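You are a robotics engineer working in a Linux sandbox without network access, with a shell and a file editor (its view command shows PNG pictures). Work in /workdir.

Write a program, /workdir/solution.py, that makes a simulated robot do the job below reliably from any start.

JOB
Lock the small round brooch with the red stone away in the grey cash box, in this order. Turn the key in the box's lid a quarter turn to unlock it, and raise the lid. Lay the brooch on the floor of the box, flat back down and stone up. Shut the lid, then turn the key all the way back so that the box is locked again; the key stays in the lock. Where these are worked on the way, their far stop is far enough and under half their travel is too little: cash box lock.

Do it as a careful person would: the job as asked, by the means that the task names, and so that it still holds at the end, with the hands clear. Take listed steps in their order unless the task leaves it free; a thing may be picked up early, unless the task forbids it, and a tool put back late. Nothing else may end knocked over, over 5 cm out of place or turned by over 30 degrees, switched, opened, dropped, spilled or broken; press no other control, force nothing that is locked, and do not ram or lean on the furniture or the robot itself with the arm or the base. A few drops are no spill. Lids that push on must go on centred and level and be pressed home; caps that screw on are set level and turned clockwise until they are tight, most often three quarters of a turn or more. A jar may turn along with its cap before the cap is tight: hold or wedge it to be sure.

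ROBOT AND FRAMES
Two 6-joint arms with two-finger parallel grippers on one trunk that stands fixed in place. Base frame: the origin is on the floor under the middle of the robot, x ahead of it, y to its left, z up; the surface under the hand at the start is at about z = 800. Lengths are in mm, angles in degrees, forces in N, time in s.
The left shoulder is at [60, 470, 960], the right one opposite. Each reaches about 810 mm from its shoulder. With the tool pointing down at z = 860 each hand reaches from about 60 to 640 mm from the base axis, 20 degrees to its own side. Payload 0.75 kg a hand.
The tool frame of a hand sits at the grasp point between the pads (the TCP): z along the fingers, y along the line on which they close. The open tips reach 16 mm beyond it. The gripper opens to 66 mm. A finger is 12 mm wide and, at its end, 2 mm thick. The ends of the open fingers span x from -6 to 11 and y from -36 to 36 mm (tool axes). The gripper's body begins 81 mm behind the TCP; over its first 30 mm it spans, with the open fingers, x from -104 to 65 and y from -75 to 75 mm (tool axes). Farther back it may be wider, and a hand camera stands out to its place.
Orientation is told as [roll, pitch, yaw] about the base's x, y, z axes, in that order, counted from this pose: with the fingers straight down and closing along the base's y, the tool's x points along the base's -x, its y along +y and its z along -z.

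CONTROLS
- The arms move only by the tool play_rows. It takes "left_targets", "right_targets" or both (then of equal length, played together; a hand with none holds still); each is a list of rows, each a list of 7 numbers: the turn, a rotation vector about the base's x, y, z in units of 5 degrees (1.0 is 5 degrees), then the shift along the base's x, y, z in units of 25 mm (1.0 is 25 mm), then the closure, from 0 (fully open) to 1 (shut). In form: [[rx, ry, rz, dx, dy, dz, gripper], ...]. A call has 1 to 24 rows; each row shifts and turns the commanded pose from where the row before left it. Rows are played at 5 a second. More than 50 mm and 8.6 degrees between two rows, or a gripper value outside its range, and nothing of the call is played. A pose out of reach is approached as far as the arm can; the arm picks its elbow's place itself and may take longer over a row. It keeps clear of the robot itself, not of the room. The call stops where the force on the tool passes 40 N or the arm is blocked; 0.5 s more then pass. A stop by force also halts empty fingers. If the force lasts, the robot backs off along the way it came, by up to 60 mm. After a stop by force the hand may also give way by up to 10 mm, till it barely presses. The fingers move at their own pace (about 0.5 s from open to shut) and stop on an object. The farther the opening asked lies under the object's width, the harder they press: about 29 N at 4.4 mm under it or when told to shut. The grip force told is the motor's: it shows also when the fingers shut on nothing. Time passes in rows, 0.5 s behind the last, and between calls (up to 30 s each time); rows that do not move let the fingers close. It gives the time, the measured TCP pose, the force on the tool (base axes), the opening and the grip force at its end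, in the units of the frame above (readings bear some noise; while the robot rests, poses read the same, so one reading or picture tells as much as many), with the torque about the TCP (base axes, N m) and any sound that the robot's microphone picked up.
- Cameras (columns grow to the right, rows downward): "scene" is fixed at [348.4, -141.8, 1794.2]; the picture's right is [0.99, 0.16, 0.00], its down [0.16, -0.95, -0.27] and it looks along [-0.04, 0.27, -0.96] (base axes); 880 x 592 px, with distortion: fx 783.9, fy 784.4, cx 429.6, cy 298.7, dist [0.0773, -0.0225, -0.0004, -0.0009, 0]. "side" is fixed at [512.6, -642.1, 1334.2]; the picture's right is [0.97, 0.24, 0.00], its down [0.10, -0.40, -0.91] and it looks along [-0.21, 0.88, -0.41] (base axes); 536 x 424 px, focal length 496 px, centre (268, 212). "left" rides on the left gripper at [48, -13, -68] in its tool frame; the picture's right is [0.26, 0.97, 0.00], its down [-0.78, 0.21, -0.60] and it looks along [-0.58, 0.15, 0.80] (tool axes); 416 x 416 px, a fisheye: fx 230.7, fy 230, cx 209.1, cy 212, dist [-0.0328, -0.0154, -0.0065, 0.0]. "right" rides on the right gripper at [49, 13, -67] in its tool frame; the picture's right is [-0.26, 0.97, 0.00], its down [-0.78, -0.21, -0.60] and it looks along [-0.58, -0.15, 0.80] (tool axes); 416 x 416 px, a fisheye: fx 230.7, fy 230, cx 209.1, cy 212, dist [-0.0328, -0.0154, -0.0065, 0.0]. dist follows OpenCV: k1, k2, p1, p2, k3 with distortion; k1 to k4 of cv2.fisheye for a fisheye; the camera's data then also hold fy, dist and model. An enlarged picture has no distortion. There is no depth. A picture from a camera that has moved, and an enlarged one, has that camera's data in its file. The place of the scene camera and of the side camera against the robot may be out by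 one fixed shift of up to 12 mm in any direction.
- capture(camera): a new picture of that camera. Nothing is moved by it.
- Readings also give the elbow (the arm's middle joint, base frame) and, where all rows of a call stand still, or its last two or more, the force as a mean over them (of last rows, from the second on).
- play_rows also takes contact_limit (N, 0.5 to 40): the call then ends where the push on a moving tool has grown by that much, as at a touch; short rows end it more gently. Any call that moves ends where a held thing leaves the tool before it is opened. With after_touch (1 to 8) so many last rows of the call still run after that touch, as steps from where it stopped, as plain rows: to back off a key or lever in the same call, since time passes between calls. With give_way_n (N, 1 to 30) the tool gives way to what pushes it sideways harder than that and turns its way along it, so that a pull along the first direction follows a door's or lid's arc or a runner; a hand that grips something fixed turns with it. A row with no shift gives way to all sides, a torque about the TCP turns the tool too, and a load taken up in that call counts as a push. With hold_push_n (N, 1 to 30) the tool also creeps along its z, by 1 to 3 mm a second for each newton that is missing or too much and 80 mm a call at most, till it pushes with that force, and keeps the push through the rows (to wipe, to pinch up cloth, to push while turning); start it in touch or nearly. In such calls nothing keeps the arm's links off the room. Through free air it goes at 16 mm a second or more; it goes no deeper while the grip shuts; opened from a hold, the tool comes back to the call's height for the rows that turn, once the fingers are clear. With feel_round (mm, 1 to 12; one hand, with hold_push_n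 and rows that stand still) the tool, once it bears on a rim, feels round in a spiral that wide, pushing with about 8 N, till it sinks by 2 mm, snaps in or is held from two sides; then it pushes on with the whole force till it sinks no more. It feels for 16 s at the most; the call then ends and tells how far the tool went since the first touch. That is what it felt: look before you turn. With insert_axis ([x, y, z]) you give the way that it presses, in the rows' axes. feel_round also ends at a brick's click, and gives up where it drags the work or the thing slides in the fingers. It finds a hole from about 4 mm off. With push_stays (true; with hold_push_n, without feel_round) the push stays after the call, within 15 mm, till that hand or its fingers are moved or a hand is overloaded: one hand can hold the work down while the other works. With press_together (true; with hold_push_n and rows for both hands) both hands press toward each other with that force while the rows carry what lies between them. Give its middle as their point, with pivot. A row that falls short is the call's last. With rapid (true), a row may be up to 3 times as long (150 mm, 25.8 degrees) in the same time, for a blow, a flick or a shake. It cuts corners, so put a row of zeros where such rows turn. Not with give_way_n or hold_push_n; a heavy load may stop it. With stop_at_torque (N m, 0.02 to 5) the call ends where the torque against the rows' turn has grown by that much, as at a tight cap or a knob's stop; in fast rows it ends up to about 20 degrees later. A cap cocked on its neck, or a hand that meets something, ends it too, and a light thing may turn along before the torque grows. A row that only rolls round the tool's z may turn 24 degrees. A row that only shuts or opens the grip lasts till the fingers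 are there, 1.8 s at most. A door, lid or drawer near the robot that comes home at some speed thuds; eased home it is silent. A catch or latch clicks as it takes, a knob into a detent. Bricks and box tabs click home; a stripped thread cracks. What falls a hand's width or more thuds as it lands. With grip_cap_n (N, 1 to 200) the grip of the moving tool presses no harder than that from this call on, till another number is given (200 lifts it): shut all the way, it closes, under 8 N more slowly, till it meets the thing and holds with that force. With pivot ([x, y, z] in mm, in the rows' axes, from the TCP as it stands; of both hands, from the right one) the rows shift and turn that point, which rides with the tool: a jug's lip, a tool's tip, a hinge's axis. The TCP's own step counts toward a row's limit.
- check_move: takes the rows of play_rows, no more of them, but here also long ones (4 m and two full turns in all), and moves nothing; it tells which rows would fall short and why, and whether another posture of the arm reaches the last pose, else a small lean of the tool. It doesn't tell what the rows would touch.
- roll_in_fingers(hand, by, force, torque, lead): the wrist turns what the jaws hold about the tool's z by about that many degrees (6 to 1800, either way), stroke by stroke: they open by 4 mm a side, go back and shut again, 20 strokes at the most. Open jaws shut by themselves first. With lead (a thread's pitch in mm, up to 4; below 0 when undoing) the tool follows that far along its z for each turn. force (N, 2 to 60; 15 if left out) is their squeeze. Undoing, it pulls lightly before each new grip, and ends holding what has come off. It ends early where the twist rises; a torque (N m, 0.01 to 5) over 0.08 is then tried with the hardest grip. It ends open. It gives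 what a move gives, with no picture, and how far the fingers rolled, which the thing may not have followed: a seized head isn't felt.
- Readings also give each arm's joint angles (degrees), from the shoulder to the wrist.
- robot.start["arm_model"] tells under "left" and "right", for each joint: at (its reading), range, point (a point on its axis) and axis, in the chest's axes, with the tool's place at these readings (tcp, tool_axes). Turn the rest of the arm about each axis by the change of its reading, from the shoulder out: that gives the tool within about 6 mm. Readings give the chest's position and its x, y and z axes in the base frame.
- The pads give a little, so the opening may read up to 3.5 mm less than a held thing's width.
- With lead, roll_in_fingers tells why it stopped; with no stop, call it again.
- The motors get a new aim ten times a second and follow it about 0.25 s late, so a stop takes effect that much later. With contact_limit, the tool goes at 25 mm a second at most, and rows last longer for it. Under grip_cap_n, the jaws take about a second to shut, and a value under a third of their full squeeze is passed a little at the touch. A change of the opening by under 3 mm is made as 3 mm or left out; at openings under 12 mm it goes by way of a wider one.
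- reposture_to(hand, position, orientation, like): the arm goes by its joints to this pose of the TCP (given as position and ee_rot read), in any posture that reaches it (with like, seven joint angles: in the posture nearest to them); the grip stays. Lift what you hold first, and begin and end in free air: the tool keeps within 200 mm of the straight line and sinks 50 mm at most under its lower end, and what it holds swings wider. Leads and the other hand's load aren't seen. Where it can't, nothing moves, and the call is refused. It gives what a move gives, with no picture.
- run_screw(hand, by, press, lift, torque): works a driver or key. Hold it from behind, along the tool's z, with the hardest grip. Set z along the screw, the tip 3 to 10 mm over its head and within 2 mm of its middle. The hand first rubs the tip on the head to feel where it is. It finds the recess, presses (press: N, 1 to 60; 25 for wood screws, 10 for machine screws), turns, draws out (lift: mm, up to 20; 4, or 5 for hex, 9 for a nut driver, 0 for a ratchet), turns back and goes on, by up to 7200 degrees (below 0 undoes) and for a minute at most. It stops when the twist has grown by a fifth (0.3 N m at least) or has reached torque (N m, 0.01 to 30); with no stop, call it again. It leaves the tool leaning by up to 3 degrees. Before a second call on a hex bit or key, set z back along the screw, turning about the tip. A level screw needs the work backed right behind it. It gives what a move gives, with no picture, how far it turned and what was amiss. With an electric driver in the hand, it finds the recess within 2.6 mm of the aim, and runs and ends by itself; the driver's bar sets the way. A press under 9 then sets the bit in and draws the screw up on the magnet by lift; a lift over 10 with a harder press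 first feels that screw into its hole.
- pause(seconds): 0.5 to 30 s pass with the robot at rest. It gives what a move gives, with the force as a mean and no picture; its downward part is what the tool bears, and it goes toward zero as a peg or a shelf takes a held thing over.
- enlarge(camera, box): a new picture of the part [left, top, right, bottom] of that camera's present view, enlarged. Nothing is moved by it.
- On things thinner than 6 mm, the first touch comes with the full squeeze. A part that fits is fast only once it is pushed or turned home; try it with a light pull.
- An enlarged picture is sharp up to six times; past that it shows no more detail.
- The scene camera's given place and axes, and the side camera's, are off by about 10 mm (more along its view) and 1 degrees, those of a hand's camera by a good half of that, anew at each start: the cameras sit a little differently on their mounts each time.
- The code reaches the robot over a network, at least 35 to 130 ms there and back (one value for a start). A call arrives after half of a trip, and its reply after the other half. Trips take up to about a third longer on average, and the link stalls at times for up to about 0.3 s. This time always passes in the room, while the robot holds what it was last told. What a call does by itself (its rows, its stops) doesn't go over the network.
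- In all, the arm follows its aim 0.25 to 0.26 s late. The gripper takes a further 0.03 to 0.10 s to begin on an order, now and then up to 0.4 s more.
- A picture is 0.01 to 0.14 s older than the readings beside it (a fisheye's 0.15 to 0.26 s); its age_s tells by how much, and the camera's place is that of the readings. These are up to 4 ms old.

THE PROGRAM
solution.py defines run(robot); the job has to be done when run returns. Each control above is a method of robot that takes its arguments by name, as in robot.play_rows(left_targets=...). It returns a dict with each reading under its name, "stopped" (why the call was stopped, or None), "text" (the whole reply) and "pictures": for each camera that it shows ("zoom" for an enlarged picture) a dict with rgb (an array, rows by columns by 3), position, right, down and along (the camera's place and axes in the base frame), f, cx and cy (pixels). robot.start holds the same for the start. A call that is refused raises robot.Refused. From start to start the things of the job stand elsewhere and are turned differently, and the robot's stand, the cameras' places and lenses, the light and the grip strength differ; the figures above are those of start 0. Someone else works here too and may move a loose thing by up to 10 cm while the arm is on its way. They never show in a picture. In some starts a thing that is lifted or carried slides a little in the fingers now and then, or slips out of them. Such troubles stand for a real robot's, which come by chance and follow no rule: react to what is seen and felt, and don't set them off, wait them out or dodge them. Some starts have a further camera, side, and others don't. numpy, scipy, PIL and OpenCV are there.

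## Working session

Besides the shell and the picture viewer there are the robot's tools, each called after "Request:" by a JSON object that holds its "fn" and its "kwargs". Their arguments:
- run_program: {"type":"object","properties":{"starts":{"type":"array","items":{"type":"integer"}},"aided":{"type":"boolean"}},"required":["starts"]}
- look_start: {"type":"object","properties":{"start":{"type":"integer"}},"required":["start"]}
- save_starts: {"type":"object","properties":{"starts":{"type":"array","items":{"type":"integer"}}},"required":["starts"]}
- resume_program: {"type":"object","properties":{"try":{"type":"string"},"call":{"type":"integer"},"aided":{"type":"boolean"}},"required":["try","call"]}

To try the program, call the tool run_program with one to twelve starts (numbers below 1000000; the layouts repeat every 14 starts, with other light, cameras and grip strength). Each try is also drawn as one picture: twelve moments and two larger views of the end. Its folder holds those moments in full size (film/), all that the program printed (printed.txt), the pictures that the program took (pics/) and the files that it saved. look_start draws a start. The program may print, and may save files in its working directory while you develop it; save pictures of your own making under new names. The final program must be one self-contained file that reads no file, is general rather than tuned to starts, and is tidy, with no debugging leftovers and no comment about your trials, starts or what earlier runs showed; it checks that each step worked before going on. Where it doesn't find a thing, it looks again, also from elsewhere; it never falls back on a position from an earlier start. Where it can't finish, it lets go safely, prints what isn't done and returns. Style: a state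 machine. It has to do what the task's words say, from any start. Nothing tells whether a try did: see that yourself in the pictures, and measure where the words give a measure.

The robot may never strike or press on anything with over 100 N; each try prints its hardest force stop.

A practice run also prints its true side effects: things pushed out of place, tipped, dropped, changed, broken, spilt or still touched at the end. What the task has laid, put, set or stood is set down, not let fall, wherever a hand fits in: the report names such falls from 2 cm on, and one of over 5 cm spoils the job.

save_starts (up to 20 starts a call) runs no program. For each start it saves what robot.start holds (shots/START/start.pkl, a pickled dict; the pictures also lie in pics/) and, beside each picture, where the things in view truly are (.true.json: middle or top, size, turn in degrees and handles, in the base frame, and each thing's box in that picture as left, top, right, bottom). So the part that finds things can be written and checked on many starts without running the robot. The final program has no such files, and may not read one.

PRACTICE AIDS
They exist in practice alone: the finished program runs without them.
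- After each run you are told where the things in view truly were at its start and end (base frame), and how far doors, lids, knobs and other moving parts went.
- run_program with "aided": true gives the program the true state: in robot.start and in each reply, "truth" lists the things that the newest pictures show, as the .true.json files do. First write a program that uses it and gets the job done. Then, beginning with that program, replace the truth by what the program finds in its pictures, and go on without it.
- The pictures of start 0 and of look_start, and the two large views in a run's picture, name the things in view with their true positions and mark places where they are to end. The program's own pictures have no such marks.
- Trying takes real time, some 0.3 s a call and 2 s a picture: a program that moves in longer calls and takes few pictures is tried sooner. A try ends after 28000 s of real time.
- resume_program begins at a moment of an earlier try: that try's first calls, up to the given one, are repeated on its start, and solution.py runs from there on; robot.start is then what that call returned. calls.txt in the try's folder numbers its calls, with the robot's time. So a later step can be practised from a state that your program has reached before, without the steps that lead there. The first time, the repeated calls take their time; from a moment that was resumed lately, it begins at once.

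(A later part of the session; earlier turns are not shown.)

```bash
cd /workdir; cat src/28_scene.py src/30_hand.py src/40_paths.py
```

```text
def plan_view(picture, camera, low, high, height, step):
    """Where a level grid of places lies in the picture: the places, their pixels, and which of them show."""
    x, y = np.meshgrid(np.arange(low[0], high[0], step), np.arange(low[1], high[1], step))
    places = np.stack([x, y, np.full(x.shape, height)], axis=-1).astype(float)
    pixels = picture.project(apply(inverse(camera), places))
    return places, pixels, picture.shows(pixels)


def area_mean(image, valid, kernel):
    """The mean of the valid part of the image under the kernel, wherever the kernel is put."""
    total, count = (cv2.filter2D(layer.astype(np.float32), -1, kernel.astype(np.float32), borderType=cv2.BORDER_CONSTANT)
                    for layer in (image * valid, valid))
    return np.where(count > 0.4 * kernel.sum(), total / np.maximum(count, 1), np.nan)


def peaks(score, apart, count):
    """The indices of the highest separate peaks."""
    score = np.nan_to_num(score, nan=-9).astype(np.float32)
    tops = np.argwhere((score >= cv2.dilate(score, np.ones((apart, apart), np.uint8))) & (score > -9))
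    return [tuple(top) for top in tops[np.argsort(-score[tuple(tops.T)])[:count]]]


def find_box(picture):
    """The box's pose in the base frame from a fixed camera, or None: a grey oblong on the wood with the box's edges."""
    step = 5
    places, pixels, valid = plan_view(picture, picture.frame, (150, -600), (900, 600), TABLE + LID[1][2], step)
    warmth = sample(picture.warmth, pixels)
    around = np.stack(np.meshgrid(*[np.arange(-200, 201, step)] * 2), axis=-1)
    yaws, scores = np.arange(-80, 81, 5), []
    for yaw in yaws:
        local = around @ turn([0, 0, yaw])[:2, :2]
        outside = (np.abs(local) - LID[1][:2]).max(axis=-1)
        sides = [area_mean(warmth, valid, (sign * local[..., axis] > LID[1][axis] + 5) & (outside < 45))
                 for axis in (0, 1) for sign in (-1, 1)]
        scores.append(np.sort(sides, axis=0)[:3].mean(axis=0) - area_mean(warmth, valid, outside < 0))
    scores = np.nan_to_num(scores, nan=-9)
    best, merit = None, 0
    for at in peaks(scores.max(axis=0), 9, 5):
        guess = pose([*places[at][:2], TABLE], turn([0, 0, yaws[scores.argmax(axis=0)[at]]]))
        seen = sight_box(picture, inverse(guess) @ picture.frame, (np.eye(4), 0, 0), vec(12, 12, 4, 0.5, 0.5, 4, 0.01, 0.01))
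        if seen.share > 0.65 and seen.merit > merit:
            x, y, _, _, _, yaw = difference(guess @ inverse(seen.pose), np.eye(4))
            best, merit = pose([x, y, TABLE], turn([0, 0, yaw])), seen.merit
    return best


def read_key(picture, camera, hidden):
    """The key's angle in the shut lid, from the outline of its bow; None if the bow isn't seen."""
    slips = np.stack(np.meshgrid(*[np.arange(-3, 3.1, 0.5)] * 2), axis=-1).reshape(-1, 1, 2)
    angles, scores = np.arange(-10.0, UNLOCKED + 11), []
    for angle in angles:
        bow = inverse(camera) @ bow_frame(angle)
        pixels, normals = stroke_pixels(picture, apply(bow, bow_outline(inverse(bow)[:3, 3])))
        seen = picture.shows(pixels, 6) & (sample(hidden, pixels) == 0)
        outer, inner = (sample(picture.light, pixels + slips + side * normals) for side in (1, -1))
        scores.append(((outer - inner) * seen).sum(axis=1).max() / max(seen.sum(), 0.7 * len(seen)))
    return angles[np.argmax(scores)] if max(scores) > 0.15 else None


# ---------------------------------------------------------------- the brooch

BROOCH_RADIUS, BROOCH_HEIGHT, STONE_RADIUS = 22.0, 13.0, 9.0


def over_floor(places):
    return (np.abs(places[..., :2]) < BODY[1][:2]).all(axis=-1)


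def find_brooch(picture, camera, hidden=None):
    """Where the brooch lies stone up, on the table or in the open box: a red spot in a dark ring. Or None."""
    step = 1.5
    places, pixels, valid = plan_view(picture, camera, (-330, -330), (100, 330), BROOCH_HEIGHT - 2, step)
    if hidden is not None:
        valid &= sample(hidden, pixels) == 0
    redness, light = sample(picture.redness, pixels), sample(picture.light, pixels)
    radius = np.hypot(*np.meshgrid(*[np.arange(-21, 21.1, step)] * 2))
    stone, ring = radius < STONE_RADIUS - 2, (radius > STONE_RADIUS + 4) & (radius < BROOCH_RADIUS - 3)
    score = area_mean(redness, valid, stone) - area_mean(redness, valid, ring)
    score -= np.maximum(area_mean(light, valid, ring) - area_mean(light, valid, stone) - 0.1, 0)
    for at in peaks(score, 9, 1):
        if score[at] > 0.35:
            near = valid & (np.linalg.norm(places - places[at], axis=-1) < STONE_RADIUS + 5)
            red = near & (redness > np.percentile(redness[near], 90) - score[at] / 2)
            spot, eye = places[red].mean(axis=0), camera[:3, 3]
            ground = BOX_FLOOR * over_floor(spot)
            return np.r_[(spot + (eye - spot) * (ground + 1) / (eye - spot)[2])[:2], ground]
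    return None


# ---------------------------------------------------------------- the hand at the box

# What lies between the readings and the hand's true pose in the box frame.
JOINT_ERROR, TOOL_ERROR, BOX_ERROR, LOCAL_ERROR = (slice(i, i + 6) for i in range(0, 24, 6))
LOCAL_SPREAD = vec(1.3, 1.3, 1.3, 0.45, 0.45, 0.45)
ERROR_SPREAD = np.r_[1, 1, 1, 2.2, 2.2, 2.2, 1, 1, 1.5, 0.5, 0.5, 0.5, 18, 18, 6, 0.1, 0.1, 1.2, LOCAL_SPREAD]
BOX_DRIFT = vec(0.3, 0.3, 0.05, 0, 0, 0.08)
FIT_NOISE = vec(0.3, 0.3, 0.3, 0.1, 0.1, 0.1)


class Hand:
    """An arm with its camera, moved in the box frame.

    The readings are off the true pose, so a Kalman filter learns their errors from each sight of the box.
    """

    def __init__(self, arm, box, mount):
        self.arm, self.box, self.mount, self.sign = arm, box, mount, arm.sign
        self.error, self.doubt = np.zeros(24), np.diag(ERROR_SPREAD ** 2)

    def pose_at(self, joints, error):
        tool = self.arm.chain.forward(joints + error[JOINT_ERROR])[0] @ nudged(np.eye(4), error[TOOL_ERROR])
        return nudged(inverse(nudged(self.box, error[BOX_ERROR])) @ tool, error[LOCAL_ERROR])

    @property
    def pose(self):
        return self.pose_at(self.arm.joints, self.error)

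    @property
    def box_pose(self):
        return nudged(self.box, self.error[BOX_ERROR])

    def postures(self, poses):
        """The joint readings that go with poses in the box frame, each near the one before."""
        offsets, result = self.error[JOINT_ERROR], [self.arm.joints]
        for target in poses:
            tool = self.box_pose @ nudged(target, -self.error[LOCAL_ERROR]) @ inverse(nudged(np.eye(4), self.error[TOOL_ERROR]))
            result.append(self.arm.chain.solve(tool, result[-1] + offsets) - offsets)
        return result[1:]

    def outward(self, place):
        """The level direction from the shoulder to a place."""
        return unit((place - apply(inverse(self.box_pose), self.arm.chain.shoulder)) * [1, 1, 0])

    def least_lean(self, poses_for, lean=0):
        """The least lean from `lean` on at which the poses `poses_for(lean)` leave the elbow well bent."""
        while lean < 60 and min(joints[2] for joints in self.postures(poses_for(lean))) < EASY_ELBOW:
            lean += 1
        return lean

    def follow(self, poses, openings=None, **options):
        stopped = self.arm.follow(self.postures(poses), openings, **options)
        if stopped:
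            raise Setback(f"the arm was stopped: {stopped}")

    def move(self, *targets, step=25, opening=None, **options):
        """Go through free air by way of some poses."""
        poses = [self.pose]
        for target in targets:
            poses += between(poses[-1], target, step, 7)
        self.follow(poses[1:] + poses[-1:], opening and [opening] * len(poses), **options)
        self.arm.learn_lag()

    def trim(self, target, across=0.5, along=2.0):
        """Close the last gap to a pose; sideways with the wrist alone, which has the least friction."""
        for _ in range(8):
            miss = difference(target, self.pose)
            local = target[:3, :3].T @ miss[:3]
            if abs(local[2]) > along or np.linalg.norm(miss[3:]) > 2.5 or np.linalg.norm(local) > 5:
                self.move(target, step=5)
            elif np.linalg.norm(local[:2]) > across:
                self.bend_wrist(local[:2], target[:3, 2] @ miss[3:])
                self.arm.learn_lag()
            else:
                break

    def bend_wrist(self, shift, spin, rows=1):
        """Shift the TCP along the tool's x and y and turn it about its z, with the last three joints."""
        tool, jacobian = self.arm.chain.forward(self.arm.joints)
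        slopes = np.vstack([tool[:3, :2].T @ jacobian[:3, 3:], tool[:3, 2] @ jacobian[3:, 3:]])
        change = np.r_[0, 0, 0, np.linalg.solve(slopes.T @ slopes + 1e-3 * np.eye(3), slopes.T @ np.r_[shift, spin])]
        stopped = self.arm.follow([self.arm.joints + change * min(i / rows, 1) for i in range(1, rows + 2)])
        if stopped:
            raise Setback(f"the arm was stopped: {stopped}")

    def picture(self):
        """A new picture of the hand's camera, with the mask of the fingers in it."""
        picture = Picture(self.arm.robot.capture(camera=self.arm.side)["pictures"][self.arm.side])
        return picture, finger_mask(picture, self.mount, self.arm.opening)

    def unsettle_box(self, drift):
        self.doubt[BOX_ERROR, BOX_ERROR] += np.diag((drift * BOX_DRIFT) ** 2)

    def look(self, lid, key, lid_spread=0.01, key_spread=5.0, view=None):
        """Sight the box, expecting these angles of lid and key, and learn from it. None if it doesn't fit."""
        picture, hidden = view or self.picture()
        travel = np.linalg.norm(self.arm.joints - getattr(self, "looked_from", self.arm.joints))
        self.looked_from, kept = self.arm.joints, np.r_[np.ones(18), np.full(6, np.exp(-travel / 50))]
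        self.error *= kept
        self.doubt = self.doubt * np.outer(kept, kept) + np.diag((1 - kept ** 2) * ERROR_SPREAD ** 2)
        self.unsettle_box(1)
        expected = self.pose
        slopes = np.array([difference(self.pose_at(self.arm.joints, self.error + 0.1 * step), expected)
                           for step in np.eye(24)]).T / 0.1
        doubt = slopes @ self.doubt @ slopes.T
        spread = np.r_[np.hypot(np.sqrt(np.diag(doubt)), 1.5 * LOCAL_SPREAD), lid_spread, key_spread]
        for tries in (8, 50):
            seen = sight_box(picture, self.mount, (expected, lid, key), spread, hidden, tries)
            if seen.share > 0.8:
                break
        if seen.share < 0.7 or seen.fit.found.sum() < 50:
            return None
        noise = np.linalg.inv(seen.fit.certainty + np.diag(np.r_[np.full(6, 1e-3), spread[6:] ** -2]))[:6, :6]
        gain = self.doubt @ slopes.T @ np.linalg.inv(doubt + noise + np.diag(FIT_NOISE ** 2))
        self.error += gain @ seen.fit.state[:6]
        self.doubt -= gain @ slopes @ self.doubt
        return seen


# ---------------------------------------------------------------- where the hand goes

def leaning(hand, place, lean):
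    """The turn that tilts a hand pointing down at `place` back toward its shoulder."""
    return turn(np.cross(hand.outward(place), [0, 0, 1]) * lean)


def backed(target, distance):
    return shifted(target, -distance * target[:3, 2])


def survey_pose(hand, spin=45):
    """High over the front of the box, clear of the lid whether that is open or shut."""
    return pose(BOW + [0, 0, 85] - 30 * hand.outward(BOW), leaning(hand, BOW, 25) @ aim(spin, 90))


def key_pose(hand, lean, key):
    """The fingers on either side of the bow, with the wrist's roll axis through its middle."""
    return backed(pose(BOW, leaning(hand, BOW, lean) @ aim(90 - key, 90)), 8)


# The lid has no stay, so it rides between the open fingers all the way. The lower fingertip lifts
# the tab, slides in under the rim once the lid has grown light, and moves along to the near corner,
# which is all that the arm can reach of the open lid.
CAGE_OPENING = 42.0
HOOKED, CAGED = 28.0, 32.0      # the fingertip slides in or out between these angles of the lid
LID_PATH = np.array([
    # lid angle; place on the lid that the tool's axis meets; fingertips beyond it; heading; dip
    [-3, -87.6, 20, 83.9, 7, 0, 20],
    [0, -87.6, 20, 83.9, 7, 0, 20],
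    [HOOKED, -87.6, 20, 83.9, 8, 0, 48],
    [CAGED, -87.5, 20, 86.5, 32, 0, 50],
    [42, -85, 22, 85, 25, 0, 48],
    [52, -85, 58, 83, 25, 14, 50],
    [70, -85, 112, 78, 30, 48, 42],
    [85, -77, 125, 74, 33, 56, 32],
    [LID_OPEN, -68, 125, 72, 32, 60, 22]])


def cage_pose(hand, lid):
    x, y, z, depth, heading, dip = (np.interp(lid, LID_PATH[:, 0], column) for column in LID_PATH.T[1:])
    raised, ahead = lid_frame(lid), aim(-hand.sign * heading, dip)[:, 2]
    across = unit(np.cross(hand.sign * raised[:3, 2], ahead))
    axes = np.array([across, np.cross(ahead, across), ahead]).T
    return backed(pose(apply(raised, [x, hand.sign * y, z]), axes), TIP - depth)


def cage_path(hand, start, end):
    """Poses that take the lid from one angle to another, slowly near its stops and where the finger slides in."""
    angles = [start]
    while angles[-1] != end:
        pace = np.interp(angles[-1], [2, 8, HOOKED - 3, HOOKED, CAGED, CAGED + 3, 85, 92], [0.35, 2, 2, 0.6, 0.6, 2, 2, 0.6])
        angles.append(np.clip(end, angles[-1] - pace, angles[-1] + pace))
    return [cage_pose(hand, angle) for angle in angles]


def tab_approach(hand):
    """From free air down to just short of the tab."""
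    under = cage_pose(hand, LID_PATH[0, 0])
    return [pose([-140, hand.sign * 25, 165], aim(0, 50, hand.sign * 45)),
            shifted(under, [-35, 0, 37]), shifted(under, [-16, 0, 2])]


def corner_approach(hand):
    """From free air to just short of the open lid's corner."""
    return [pose([-40, hand.sign * 110, 215], aim(-hand.sign * 45, 60)),
            pose([50, hand.sign * 170, 225], aim(-hand.sign * 58, 35)), backed(cage_pose(hand, LID_OPEN), 60)]


def hand_hull(opening):
    """Points on the outside of the hand: fingers, rail and cameras."""
    fingers = [on_finger([(x * width, out, z) for x in (-1, 1) for width, out, z in
                          [(5, 2, 16), (9, 12, -5), (13, 20, -25), (21, 5, -25), (16, 36, -44), (28, 7, -50)]], side, opening)
               for side in (-1, 1)]
    blocks = [cuboid_strokes(vec(*low), vec(*high), 15)[:, 0] for low, high in
              [((-25, -76, -111), (25, 76, -81)), ((40, -28, -90), (65, 28, -62)), ((-104, -26, -111), (-55, 26, -70))]]
    return np.concatenate(fingers + blocks)


def gap_to_cuboid(points, low, high):
    return np.linalg.norm(np.maximum(np.maximum(low - points, points - high), 0), axis=-1)


def clearance(target, opening):
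    """How far the hand keeps from the walls of the box and from its open lid."""
    points = apply(target, hand_hull(opening))
    walls = np.hypot((np.abs(points[:, :2]) - BODY[1][:2]).max(axis=1), np.maximum(points[:, 2] - BODY[1][2], 0))
    return min(walls.min(), gap_to_cuboid(apply(inverse(lid_frame(LID_OPEN)), points), *LID).min())


GRASP_OPENING = 60.0
CARRY_HEIGHT = 80.0


def grasp_pose(place, heading, lean):
    """The fingertips just off the ground on either side of a brooch that lies at `place`."""
    axes = aim(heading, 90 - lean)
    return pose(place + [0, 0, 1.5 + 0.06 * lean] - axes @ [FINGER_MIDDLE, 0, TIP] - 4 * axes[:, 2] * [1, 1, 0], axes)


def plan_grasp(hand, place):
    """The heading and lean that take the brooch with the hand most upright and clear of the box."""
    plans = []
    for heading in -hand.sign * np.arange(-30, 121, 15):
        lean = hand.least_lean(lambda lean: [shifted(grasp_pose(place, heading, lean), [0, 0, 30])], 12)
        room = clearance(grasp_pose(place, heading, lean), GRASP_OPENING)
        plans.append((2 * min(room, 18) - lean - 0.05 * abs(heading + hand.sign * 20), heading, lean))
    return max(plans)[1:]
```

```bash
cd /workdir; cat src/50_job.py; cat dev/log.py dev/wrap.py dev/mkd.sh dev/off.py dev/mont.py
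```

```text
# ---------------------------------------------------------------- the job

class Job:
    """The state machine: each state does one step, checks it and returns the next state."""

    MOST_SETBACKS = 8

    def __init__(self, robot):
        self.robot = robot
        self.arms = [Arm(robot, side) for side in ("left", "right")]
        self.hand = None
        self.lid, self.key, self.laid = 0.0, 0.0, False     # as last seen
        self.way_out = []                                   # poses that lead from the work to free air

    def run(self):
        state, setbacks = self.locate, 0
        while state:
            try:
                state = state()
            except (Setback, self.robot.Refused) as setback:
                setbacks += 1
                print(f"{state.__name__}: {setback}")
                state = self.recover if setbacks <= self.MOST_SETBACKS else self.give_up

    def next_step(self):
        if self.lid > 0:
            return self.shut_lid if self.laid else self.pick_brooch
        if self.laid:
            return self.finish if self.key < 5 else self.lock
        return self.raise_lid if self.key > UNLOCKED - 8 else self.unlock

    def park(self, arm):
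        arm.reposture(arm.chain.solve(pose([340, arm.sign * 400, 1080], FINGERS_DOWN), arm.joints))

    def locate(self):
        """Clear the view, find the box, and take the nearer arm."""
        for arm in self.arms:
            self.park(arm)
        for camera in ("scene", "side"):
            if camera in self.robot.start["pictures"]:
                box = find_box(Picture(self.robot.capture(camera=camera)["pictures"][camera]))
                if box is not None:
                    self.hand = Hand(self.arms[0 if box[1, 3] > 0 else 1], box, None)
                    return self.survey
        raise Setback("the cash box is not in sight")

    def survey(self):
        """From above the box, see how hand, lid and key stand."""
        hand = self.hand
        for spin in (45, 10, 80):
            hand.move(survey_pose(hand, spin), step=35, opening=50, grip_cap_n=200)
            if hand.mount is None:
                picture = Picture(self.robot.capture(camera=hand.arm.side)["pictures"][hand.arm.side])
                hand.mount = find_mount(picture, inverse(hand.arm.read) @ picture.frame, hand.arm.opening)
            if hand.mount is None:
                continue
            view = hand.picture()
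            for lid in (self.lid, LID_OPEN - self.lid):
                if hand.look(lid, self.key, view=view):
                    self.lid = lid
                    key = self.key if lid else read_key(view[0], hand.pose @ hand.mount, view[1])
                    if key is not None:
                        self.key = key
                        return self.next_step()
        raise Setback("the box or its key can't be made out")

    def sight(self, lid, lid_spread=0.01, view=None):
        """Sight the box with the lid at about this angle, and return the lid's angle."""
        seen = self.hand.look(lid, self.key, lid_spread, view=view)
        if not seen:
            raise Setback("the box is not as expected")
        return seen.lid

    def unlock(self):
        self.turn_key(UNLOCKED)
        if self.key <= UNLOCKED - 8:
            raise Setback(f"the key got only to {self.key:.0f} degrees")
        return self.raise_lid

    def lock(self):
        self.turn_key(0.0)
        if self.key >= 5:
            raise Setback(f"the key got back only to {self.key:.0f} degrees")
        return self.finish

    def turn_key(self, goal):
        """Turn the key to its stop in a loose fork of the fingers, which can't bend it."""
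        hand, arm = self.hand, self.hand.arm
        lean = hand.least_lean(lambda lean: [key_pose(hand, lean, UNLOCKED / 2)])
        engaged = key_pose(hand, lean, np.clip(self.key, 0, UNLOCKED))
        hand.move(backed(engaged, 35), opening=44)
        self.sight(0)
        self.way_out = [backed(key_pose(hand, lean, UNLOCKED / 2), 45)]
        hand.move(engaged, step=10)
        self.sight(0)
        hand.trim(engaged, 0.7, 3)
        if np.linalg.norm(apply(inverse(hand.pose), BOW)[:2]) > 2.5:
            raise Setback("the fingers are not centred on the key")
        fork = 7 + 0.22 * max(lean - 4, 0)
        arm.set_opening(fork, rows=7, grip_cap_n=8)
        way, sweep = (1 if goal > 0 else -1), abs(goal - self.key) + 4
        for roll in [sweep / 3] * 3 + [4] * 9:
            hand.bend_wrist([0, 0], way * roll, rows=1 + int(roll / 7))
            if arm.squeeze > 5.5:
                break
        arm.set_opening(50, rows=3, grip_cap_n=200)
        hand.unsettle_box(6)
        hand.move(backed(hand.pose, 30), backed(key_pose(hand, lean, goal), 35), step=15)
        self.way_out, self.key = [], goal
        view = hand.picture()
        self.sight(0, view=view)
        key = read_key(view[0], hand.pose @ hand.mount, view[1])
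        if key is None:
            raise Setback("the key can't be made out")
        self.key = key

    def swing_lid(self, start, end):
        """Take the lid along between two angles and see that it came."""
        self.hand.follow(cage_path(self.hand, start, end))
        self.hand.unsettle_box(5)
        if abs(self.sight(end, 3) - end) > 9:
            raise Setback("the lid did not follow the fingers")

    def raise_lid(self):
        hand = self.hand
        high, facing, near = tab_approach(hand)
        hand.move(high, facing, opening=CAGE_OPENING)
        self.way_out = [facing, high]
        self.sight(0)
        hand.move(near, step=12)
        self.way_out = [near, facing, high]
        self.sight(0)
        under = cage_pose(hand, LID_PATH[0, 0])
        hand.move(under, step=5)
        hand.trim(under, 2, 1.2)
        self.swing_lid(LID_PATH[0, 0], HOOKED)
        self.swing_lid(HOOKED, 42)
        self.swing_lid(42, LID_OPEN)
        self.way_out = corner_approach(hand)[::-1]
        hand.arm.set_opening(GRASP_OPENING)
        hand.move(self.way_out[0], step=12)
        if self.sight(LID_OPEN, 3) < LID_OPEN - 6:
            raise Setback("the lid does not stand open")
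        self.lid = LID_OPEN
        self.leave()
        return self.pick_brooch

    def leave(self):
        way_out, self.way_out = self.way_out, []
        if way_out:
            self.hand.move(*way_out)

    def spot_brooch(self):
        view = self.hand.picture()
        self.hand.look(LID_OPEN, self.key, view=view)
        return find_brooch(view[0], self.hand.pose @ self.hand.mount, view[1])

    def pick_brooch(self):
        hand, arm = self.hand, self.hand.arm
        for x, y, heading in ((-120, 20, 20), (-40, 40, 50), (-170, 120, 0), (-190, -30, 50)):
            hand.move(pose([x, hand.sign * y, 150], aim(-hand.sign * heading, 62)), opening=GRASP_OPENING)
            place = self.spot_brooch()
            if place is not None:
                break
        else:
            raise Setback("the brooch is not in sight")
        for _ in range(5):
            heading, lean = plan_grasp(hand, place)
            above = shifted(grasp_pose(place, heading, lean), [0, 0, CARRY_HEIGHT] - 15 * hand.outward(place))
            hand.move(above, shifted(grasp_pose(place, heading, lean), [0, 0, 22]), step=18)
            self.way_out = [above]
            before, place = place, self.spot_brooch()
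            if place is None:
                raise Setback("the brooch is gone from where it lay")
            if np.linalg.norm(place - before) < 12:
                break
            self.leave()
        grasp = grasp_pose(place, heading, lean)
        hand.move(shifted(grasp, [0, 0, 16]), grasp, step=5)
        hand.trim(grasp, 1.5, 2)
        arm.set_opening(0, rows=6, grip_cap_n=20)
        if not self.holding():
            raise Setback("the fingers missed the brooch")
        hand.move(shifted(grasp, [0, 0, 20]), above, step=12)
        self.way_out, self.lean = [], lean
        if not self.holding():
            raise Setback("the brooch slipped")
        return self.lay_brooch

    def holding(self):
        return 1.5 * BROOCH_RADIUS < self.hand.arm.opening < 2.2 * BROOCH_RADIUS

    def lay_brooch(self):
        hand, arm = self.hand, self.hand.arm
        place, heading = vec(0, hand.sign * 22, BOX_FLOOR), -hand.sign * 58
        rise = [0, 0, CARRY_HEIGHT - BOX_FLOOR] - 10 * hand.outward(place)
        lean = hand.least_lean(lambda lean: [shifted(grasp_pose(place, heading, lean), rise)], min(self.lean, 20))
        down = grasp_pose(place, heading, lean)
        hand.move(shifted(down, rise), step=18)
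        self.sight(LID_OPEN)
        self.way_out = [shifted(down, rise)]
        hand.move(shifted(down, [0, 0, 14]), step=12)
        hand.move(down, step=4)
        if not self.holding():
            raise Setback("the brooch slipped")
        arm.set_opening(GRASP_OPENING - 4, rows=4, grip_cap_n=200)
        hand.move(shifted(down, [0, 0, 20]), step=7)
        self.leave()
        place = self.spot_brooch()
        if place is None or not over_floor(place):
            raise Setback("the brooch does not lie stone up in the box")
        self.laid = True
        return self.shut_lid

    def shut_lid(self):
        hand = self.hand
        approach = corner_approach(hand)
        hand.move(shifted(hand.pose, [-20, 0, 50]), *approach, opening=GRASP_OPENING)
        self.way_out = approach[::-1]
        self.sight(LID_OPEN)
        hand.move(cage_pose(hand, LID_OPEN), step=10)
        hand.arm.set_opening(CAGE_OPENING)
        self.way_out = tab_approach(hand)[::-1]
        self.swing_lid(LID_OPEN, CAGED)
        self.swing_lid(CAGED, HOOKED)
        hand.follow(cage_path(hand, HOOKED, LID_PATH[0, 0]))
        hand.unsettle_box(8)
        hand.move(*self.way_out[:2], step=10)
        self.way_out = self.way_out[2:]
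        if self.sight(0, 2) > 1.5:
            raise Setback("the lid is not shut")
        self.lid = 0.0
        self.leave()
        return self.lock

    def recover(self):
        if self.hand is None:
            return self.locate
        self.hand.arm.set_opening(max(self.hand.arm.opening, 50), rows=3, grip_cap_n=200)
        self.leave()
        self.hand.unsettle_box(25)
        return self.survey

    def finish(self):
        self.hand.move(survey_pose(self.hand))
        self.park(self.hand.arm)
        print("The brooch is locked away in the cash box.")

    def give_up(self):
        print("Not done.")


def run(robot):
    Job(robot).run()

import pickle
np.set_printoptions(precision=1, suppress=True, linewidth=200)
LOG = []
def keep(tag, r, **kw):
    LOG.append((tag, dict(r, **kw))); return r
def dump(): pickle.dump(LOG, open('log.pkl', 'wb'))
def thing(r, name):
    for t in r.get('truth') or []:
        if t['name'] == name and 'centre' in t: return t
def f2(v): return ' '.join('%5.2f' % x for x in v)
def f1(v): return ' '.join('%5.1f' % x for x in v)
def tr(r):
    t = lambda n: thing(r, n) or {}
    if not r.get('truth'): return ''
    return "| lock %s lid %s box %s %s" % (t("cash box lock").get("now"), t("cash box lid").get("now"), t("cash box").get("centre", [0])[:2], t("cash box").get("yaw"))
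_out = open('dbg.txt', 'w')
def dbg(*a):
    print(*a, file=_out, flush=True)
def show(P,S,M,mask=None,k=1.5,gamma=.8):
    im=cv2.resize((255*(P.rgb/255)**gamma).astype(np.uint8),None,fx=k,fy=k,interpolation=cv2.INTER_CUBIC)
    px=P.project(apply(inverse(S.pose@M),S.outline.pieces(S.lid,S.key)[:,0]))
    for pts,col in ((px[S.fit.found],(0,255,0)),(px[S.fit.seen&~S.fit.found],(255,0,0))):
        for p in pts:
            if np.isfinite(p).all(): cv2.circle(im,(int(((p[0]+.5)*k-.5)*16),int(((p[1]+.5)*k-.5)*16)),12,col,-1,cv2.LINE_AA,4)
    return im
_sight_box = sight_box; _last = {}; _n = [0]
def sight_box(picture, mount, *a, **k):
    S = _sight_box(picture, mount, *a, **k); _last.update(S=S, P=picture, M=mount, a=a); return S
_look = Hand.look
def look(self, *a, **k):
    before = self.pose; r = _look(self, *a, **k); S = _last['S']; _n[0] += 1
    cv2.imwrite('look%03d.jpg' % _n[0], show(_last['P'], S, _last['M'])[..., ::-1])
    dbg('  look%03d' % _n[0], 'ok ' if r else 'BAD', S.fit.found.sum(), '%.2f' % S.share, 'at', f1(self.pose[:3, 3]), 'innov', f1(difference(S.pose, before)), 'lid %.1f key %.1f%s' % (S.lid, S.key, '' if S.shows('bow') else '?'), tr(self.arm.reply))
    a = _last['a']; LOG.append(dict(n=_n[0], data=_last['P'].data, mount=self.mount, expected=a[0], spread=a[1], opening=self.arm.opening, pose=self.pose, q=self.arm.joints, state=_last.get('state'), truth=self.arm.reply.get('truth'), side=self.arm.side))
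    return r
Hand.look = look
_note = Arm.note
def note(self, reply):
    _note(self, reply)
    odd = [reply.get('stopped'), reply.get('heard')] + [k for k in reply if 'reach' in k]
    if any(odd): dbg('  !!', reply['clock'], odd, 'F', f1(self.force))
Arm.note = note
_pinit = Picture.__init__
def pinit(self, data): _pinit(self, data); self.data = data
Picture.__init__ = pinit
import functools
def _wrap(name):
    f = getattr(Job, name)
    @functools.wraps(f)
    def g(self, *a, **k):
        _last['state'] = name; _last['job'] = self
        dbg('==', name, self.hand.arm.reply['clock'] if self.hand else '')
        try: return f(self, *a, **k)
        except Setback as e: dbg('  SETBACK', e); raise
    setattr(Job, name, g)
for _name in 'locate survey unlock lock raise_lid seek_brooch turn_brooch_over pick_brooch lay_brooch shut_lid recover finish give_up'.split():
    if hasattr(Job, _name): _wrap(_name)
def _truebrooch():
    r = _last['job'].hand.arm.reply; b, c = thing(r, 'brooch'), thing(r, 'cash box')
    return f1(turn([0, 0, -90 - c['yaw']]) @ (vec(*b['centre']) - c['centre']) + [0, 0, 30]) if b and c else ''
_fb = find_brooch
def find_brooch(*a, **k):
    r = _fb(*a, **k); dbg('  brooch', r, 'true', _truebrooch()); return r
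_rk = read_key
def read_key(*a, **k):
    r = _rk(*a, **k); dbg('  read_key', r); return r
_so = Arm.set_opening
def set_opening(self, o, *a, **k):
    r = _so(self, o, *a, **k); H = _last['job'].hand
    dbg('  opening %.1f ->' % o, self.opening, 'sq', self.squeeze, 'tips', f1(apply(H.pose, [FINGER_MIDDLE, 0, TIP])), 'lean %.0f' % np.degrees(np.arccos(-H.pose[2, 2])), 'q', ' '.join('%.0f' % x for x in self.joints)); return r
Arm.set_opening = set_opening
_bw = Hand.bend_wrist
def bend_wrist(self, shift, spin, *a, **k):
    _bw(self, shift, spin, *a, **k)
    if abs(spin) > 2.6: dbg('  roll %.0f' % spin, 'bow', f1(apply(inverse(self.pose), BOW)), 'open', self.arm.opening, 'sq', self.arm.squeeze, tr(self.arm.reply))
Hand.bend_wrist = bend_wrist
def run(robot):
    try: Job(robot).run()
    finally: dump()
#!/bin/sh
cd /workdir; cat src/*.py dev/log.py dev/wrap.py $1 > solution.py; python3 -c "import ast;ast.parse(open('solution.py').read())"
import glob, pickle, sys, time
for f in sorted(glob.glob('/workdir/src/[0-4]*.py')): exec(open(f).read())
np.set_printoptions(precision=1, suppress=True, linewidth=200)
def f2(v): return ' '.join('%5.2f' % x for x in v)
def f1(v): return ' '.join('%5.1f' % x for x in v)
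def thing(r, name):
    for t in r.get('truth') or []:
        if t['name'] == name and 'centre' in t: return t
def load(run): return pickle.load(open(f'/workdir/runs/{run}/log.pkl','rb'))
def pic(r): return Picture(list(r['pictures'].values())[0])
def tile(ims, cols, out='/workdir/dev/m.png'):
    ims=list(ims)
    while len(ims)%cols: ims.append(np.zeros_like(ims[0]))
    cv2.imwrite(out, np.vstack([np.hstack(ims[i:i+cols]) for i in range(0,len(ims),cols)])[...,::-1])
def big(P,k=2,gamma=1):
    return cv2.resize((255*(P.rgb/255)**gamma).astype(np.uint8),None,fx=k,fy=k,interpolation=cv2.INTER_CUBIC)
def dots(im,px,col,k=2,r=1):
    for p in np.reshape(px,(-1,2)):
        if np.isfinite(p).all(): cv2.circle(im,(int(((p[0]+.5)*k-.5)*16),int(((p[1]+.5)*k-.5)*16)),int(r*16),col,-1,cv2.LINE_AA,4)
def show(P,S,M,mask=None,k=1.25,gamma=.8):
    im=big(P,k,gamma)
    if mask is not None:
        c,_=cv2.findContours(cv2.resize(mask,im.shape[1::-1]).astype(np.uint8),1,2); cv2.drawContours(im,c,-1,(0,0,255))
    px=P.project(apply(inverse(S.pose@M),S.outline.pieces(S.lid,S.key)[:,0]))
    dots(im,px[S.fit.found],(0,255,0),k,.8); dots(im,px[S.fit.seen&~S.fit.found],(255,0,0),k,.8)
    return im
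import sys
from PIL import Image, ImageDraw
# usage: mont.py out cols height files...
out,cols,h=sys.argv[1],int(sys.argv[2]),int(sys.argv[3])
ims=[]
for f in sys.argv[4:]:
    im=Image.open(f).convert('RGB'); im=im.resize((int(im.width*h/im.height),h),Image.LANCZOS)
    ImageDraw.Draw(im).text((3,3),'/'.join([f.split('/')[1] if f.startswith('runs') else '',f.split('/')[-1][:-4]]),fill='yellow'); ims.append(im)
w=max(i.width for i in ims); rows=(len(ims)+cols-1)//cols
W=Image.new('RGB',(w*cols,h*rows))
for i,im in enumerate(ims): W.paste(im,((i%cols)*w,(i//cols)*h))
W.save(out)
```

View /workdir/start0/pics/000_scene.png

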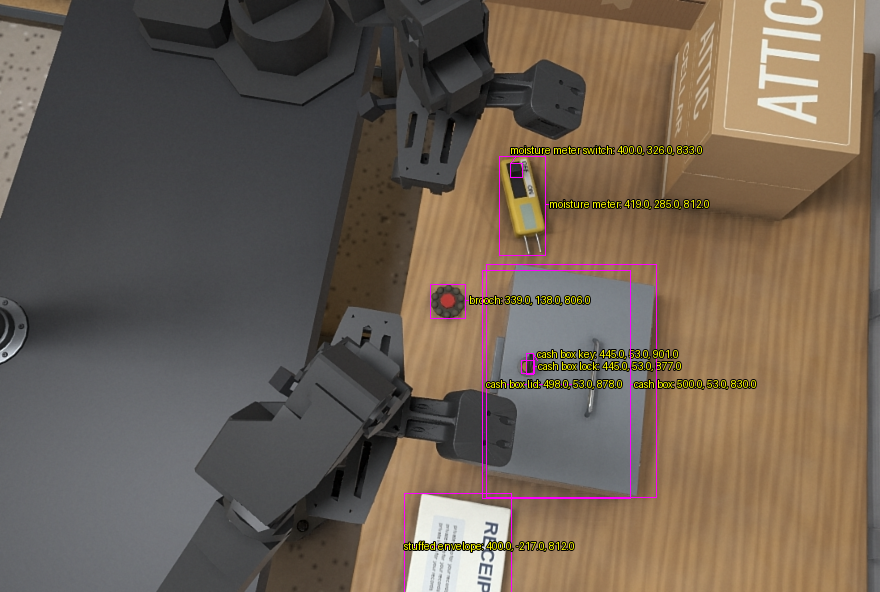

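```bash
cd /workdir; cut -c1-170 runs/017_start4/dbg.txt; ls runs/017_start4 runs/017_start4/pics | head -90 | tr '\n' ' '; nproc
```

```text
== locate 
== survey 2.4
  look001 ok  326 0.96 at -83.1 -23.6 192.5 innov  -5.5  -5.0  -0.8  -2.3   0.7   1.2 lid 0.0 key 1.6 | lock 0.0 lid -0.0 box [500.0, -140.0] -90.0
  read_key 3.0
== unlock 7.7
  look002 ok  151 0.92 at -54.3  -1.0 147.0 innov   0.0  -0.3  -0.2  -0.5  -0.2  -0.3 lid 0.0 key 0.9 | lock 0.0 lid -0.0 box [500.0, -140.0] -90.0
  look003 ok  119 0.82 at -53.7   0.2 114.9 innov   0.3  -0.2  -0.6  -0.0  -0.0   0.0 lid 0.0 key 1.9? | lock 0.0 lid -0.0 box [500.0, -140.0] -90.0
  opening 7.0 -> 17.0 sq 0.2 tips -55.4  -4.0  94.7 lean 0 q 40 32 72 2 74 -46
  roll 30 bow  -0.0   0.5   4.6 open 6.8 sq 1.3 | lock 20.5 lid -0.0 box [500.0, -140.0] -90.0
  roll 30 bow   0.0   0.8   4.4 open 6.8 sq 2.2 | lock 50.7 lid -0.0 box [500.0, -140.0] -90.0
  roll 30 bow   0.3   0.9   4.2 open 6.8 sq 2.1 | lock 81.2 lid -0.0 box [500.0, -140.0] -90.0
  roll 4 bow   0.2   0.9   4.0 open 6.8 sq 1.7 | lock 85.0 lid -0.0 box [500.0, -140.0] -90.0
  roll 4 bow   0.2   1.0   4.0 open 6.8 sq 1.9 | lock 88.9 lid -0.0 box [500.0, -140.0] -90.0
  roll 4 bow   0.4   1.0   4.0 open 7.3 sq 2.9 | lock 90.0 lid -0.0 box [500.0, -140.0] -90.0
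  roll 4 bow   0.5   1.1   4.0 open 8.1 sq 6.0 | lock 90.0 lid -0.0 box [500.0, -140.0] -90.0
  opening 50.0 -> 50.0 sq 0.0 tips -58.3   0.2  94.0 lean 1 q 40 32 72 2 74 61
  look004 ok  250 0.93 at -54.0   1.8 148.9 innov   0.1   1.0  -0.3   0.1  -0.3   0.1 lid 0.0 key 90.6 | lock 90.0 lid -0.0 box [500.0, -140.0] -90.0
  read_key 85.0
== raise_lid 31.4
  look005 ok  279 0.89 at -134.3 -22.2 115.7 innov  -1.0  -1.4   1.0  -0.4   0.8  -0.1 lid -0.0 key 87.9 | lock 90.0 lid -0.0 box [500.0, -140.0] -90.0
  look006 ok  265 0.94 at -113.8 -22.1  77.2 innov  -0.5   0.1  -0.4   0.1  -0.2  -0.3 lid -0.0 key 85.0? | lock 90.0 lid -0.0 box [500.0, -140.0] -90.0
  look007 ok  302 0.84 at -62.9 -18.9 168.3 innov   1.4   0.3  -2.1  -0.3   0.1   0.2 lid 27.7 key 87.0? | lock 90.0 lid 27.9 box [500.0, -140.0] -90.0
  look008 ok  140 0.86 at -21.9 -20.3 187.5 innov   0.0   0.5  -0.7   0.4   0.2   0.2 lid 41.4 key 87.5 | lock 90.0 lid 41.4 box [500.0, -140.0] -90.0
  look009 ok  121 0.86 at 132.1 -112.1 203.5 innov   0.6  -0.5   0.3   0.7  -0.5   0.2 lid 100.7 key 85.0? | lock 90.0 lid 100.0 box [500.0, -141.0] -90.0
  opening 60.0 -> 59.9 sq 0.1 tips 139.0 -99.8 196.0 lean 68 q 6 29 83 81 47 -103
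  look010 ok  171 0.91 at 103.0 -160.1 230.5 innov  -0.7  -1.1   0.9  -0.3   0.4   0.1 lid 100.6 key 85.0? | lock 90.0 lid 100.0 box [500.0, -141.0] -90.0
== pick_brooch 69.5
  look011 ok  311 0.85 at -121.3 -18.8 152.9 innov  -1.5   1.6   2.1   0.1   0.4   0.0 lid 100.0 key 85.0? | lock 90.0 lid 100.0 box [500.0, -141.0] -90.0
  brooch None true -163.0 -107.0   6.0
  look012 ok  262 0.76 at -40.2 -39.5 148.0 innov   0.2  -0.2  -1.2  -0.3  -0.3  -0.3 lid 100.0 key 85.0? | lock 90.0 lid 100.0 box [500.0, -141.0] -90.0
  brooch None true -163.0 -107.0   6.0
  look013 ok  267 0.89 at -171.9 -121.7 149.9 innov  -1.5   0.1   0.6   0.3   0.3  -0.1 lid 100.0 key 85.0? | lock 90.0 lid 100.0 box [500.0, -141.0] -90.0
  brooch [-165.2 -107.5    0. ] true -163.0 -107.0   6.0
  look014 ok  151 0.83 at -167.9 -108.9  39.1 innov   1.0   0.7   0.1  -0.1   0.3  -0.2 lid 100.0 key 85.0? | lock 90.0 lid 100.0 box [500.0, -141.0] -90.0
  brooch [-164.  -106.8    0. ] true -163.0 -107.0   6.0
  opening 0.0 -> 43.2 sq 19.4 tips -164.6 -103.3   5.1 lean 13 q 43 11 129 -12 27 39
== lay_brooch 96.2
  look015 ok  100 0.83 at -10.2 -30.3  88.9 innov   0.4   0.0   0.1  -0.3  -0.3   0.1 lid 100.0 key 85.0? | lock 90.0 lid 100.0 box [500.0, -141.0] -90.0
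  opening 56.0 -> 56.4 sq 0.1 tips   1.2 -21.5   8.0 lean 12 q 33 37 81 8 48 -28
  look016 ok  113 0.79 at  -9.4 -29.2 100.3 innov  -1.3  -1.6   1.6  -0.1   0.2  -0.2 lid 100.0 key 85.0? | lock 90.0 lid 100.0 box [500.0, -141.0] -90.0
  brooch [ -0.9 -24.2   4. ] true   1.0 -22.0  10.0
== shut_lid 106.9
  look017 ok  169 0.94 at 102.8 -160.8 222.8 innov  -0.5   0.4  -0.9   0.4  -0.3   0.5 lid 100.0 key 85.0? | lock 90.0 lid 100.0 box [500.0, -141.0] -90.0
  opening 42.0 -> 42.4 sq 0.0 tips 141.2 -102.0 198.3 lean 68 q 7 29 83 82 46 -103
  look018 ok  255 0.78 at -36.9 -21.3 158.4 innov   2.0  -0.2  -0.1  -0.2   0.1  -0.2 lid 31.1 key 87.1 | lock 90.0 lid 30.9 box [500.0, -140.0] -90.0
  look019 ok  316 0.87 at -62.9 -20.5 170.5 innov   0.5   0.1  -1.6   0.1   0.2  -0.1 lid 28.1 key 86.1 | lock 90.0 lid 28.2 box [500.0, -140.0] -90.0
  look020 ok  293 0.93 at -133.7 -18.2 121.6 innov  -1.7   0.5   1.9  -0.1   0.1   0.1 lid 0.0 key 88.2 | lock 90.0 lid -0.0 box [500.0, -140.0] -90.0
== lock 144.3
  look021 ok  257 0.97 at -53.8  -3.0 145.0 innov   0.2  -0.3   0.2  -0.3  -0.6  -0.1 lid 0.0 key 89.2 | lock 90.0 lid -0.0 box [500.0, -140.0] -90.0
  look022 ok  225 0.92 at -54.9  -0.7 113.3 innov   0.2   0.1  -0.1   0.1  -0.0  -0.1 lid 0.0 key 89.3 | lock 90.0 lid -0.0 box [500.0, -140.0] -90.0
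  opening 7.0 -> 16.2 sq 0.1 tips -58.8  -0.7  94.7 lean 0 q 40 32 72 2 74 36
  roll -30 bow  -1.1  -0.9   5.1 open 6.5 sq 2.1 | lock 68.4 lid -0.0 box [500.0, -140.0] -90.0
  roll -30 bow  -1.0  -0.9   5.1 open 6.5 sq 2.0 | lock 38.6 lid -0.0 box [500.0, -140.0] -90.0
  roll -30 bow  -1.2  -1.1   5.7 open 6.5 sq 1.7 | lock 8.8 lid -0.0 box [500.0, -140.0] -90.0
  roll -4 bow  -1.2  -0.9   5.7 open 6.5 sq 2.3 | lock 4.9 lid -0.0 box [500.0, -140.0] -90.0
  roll -4 bow  -1.0  -1.0   5.5 open 6.5 sq 1.7 | lock 0.6 lid -0.0 box [500.0, -140.0] -90.0
  roll -4 bow  -0.8  -1.1   5.5 open 7.0 sq 3.6 | lock -0.0 lid -0.0 box [500.0, -140.0] -90.0
  roll -4 bow  -0.6  -1.2   5.5 open 7.8 sq 6.3 | lock -0.0 lid -0.0 box [500.0, -140.0] -90.0
  opening 50.0 -> 50.0 sq 0.1 tips -54.8  -4.3  95.5 lean 1 q 40 32 72 1 74 -69
  look023 ok  159 0.91 at -55.3   0.4 143.9 innov  -0.4   0.5  -0.6  -0.0   0.1   0.0 lid 0.0 key -0.6 | lock -0.0 lid -0.0 box [500.0, -140.0] -90.0
  read_key -7.0
== finish 163.9
runs/017_start4: calls.txt dbg.txt film film.png log.pkl look001.jpg look002.jpg look003.jpg look004.jpg look005.jpg look006.jpg look007.jpg look008.jpg look009.jpg look010.jpg look011.jpg look012.jpg look013.jpg look014.jpg look015.jpg look016.jpg look017.jpg look018.jpg look019.jpg look020.jpg look021.jpg look022.jpg look023.jpg pics printed.txt solution.py  runs/017_start4/pics: 000_left.json 000_left.png 000_right.json 000_right.png 000_scene.json 000_scene.png 000_side.json 000_side.png 003_scene.json 003_scene.png 006_right.json 006_right.png 007_right.json 007_right.png 009_right.json 009_right.png 011_right.json 011_right.png 030_right.json 030_right.png 032_right.json 032_right.png 035_right.json 035_right.png 041_right.json 041_right.png 044_right.json 044_right.png 048_right.json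 048_right.png 052_right.json 052_right.png 056_right.json 056_right.png 058_right.json 058_right.png 061_right.json 061_right.png 063_right.json 063_right.png 079_right.json 079_right.png 087_right.json 087_right.png 090_right.json 090_right.png 096_right.json 096_right.png 099_right.json 099_right.png 104_right.json 104_right.png 108_right.json 108_right.png 110_right.json 110_right.png 2
```

```bash
cd /workdir; python3 dev/mont.py dev/m.png 3 520 runs/017_start4/look001.jpg runs/017_start4/look004.jpg runs/017_start4/look023.jpg runs/017_start10/look001.jpg runs/017_start10/look004.jpg $(ls runs/017_start10/look*.jpg | tail -1)
```

```text
(no output)
```

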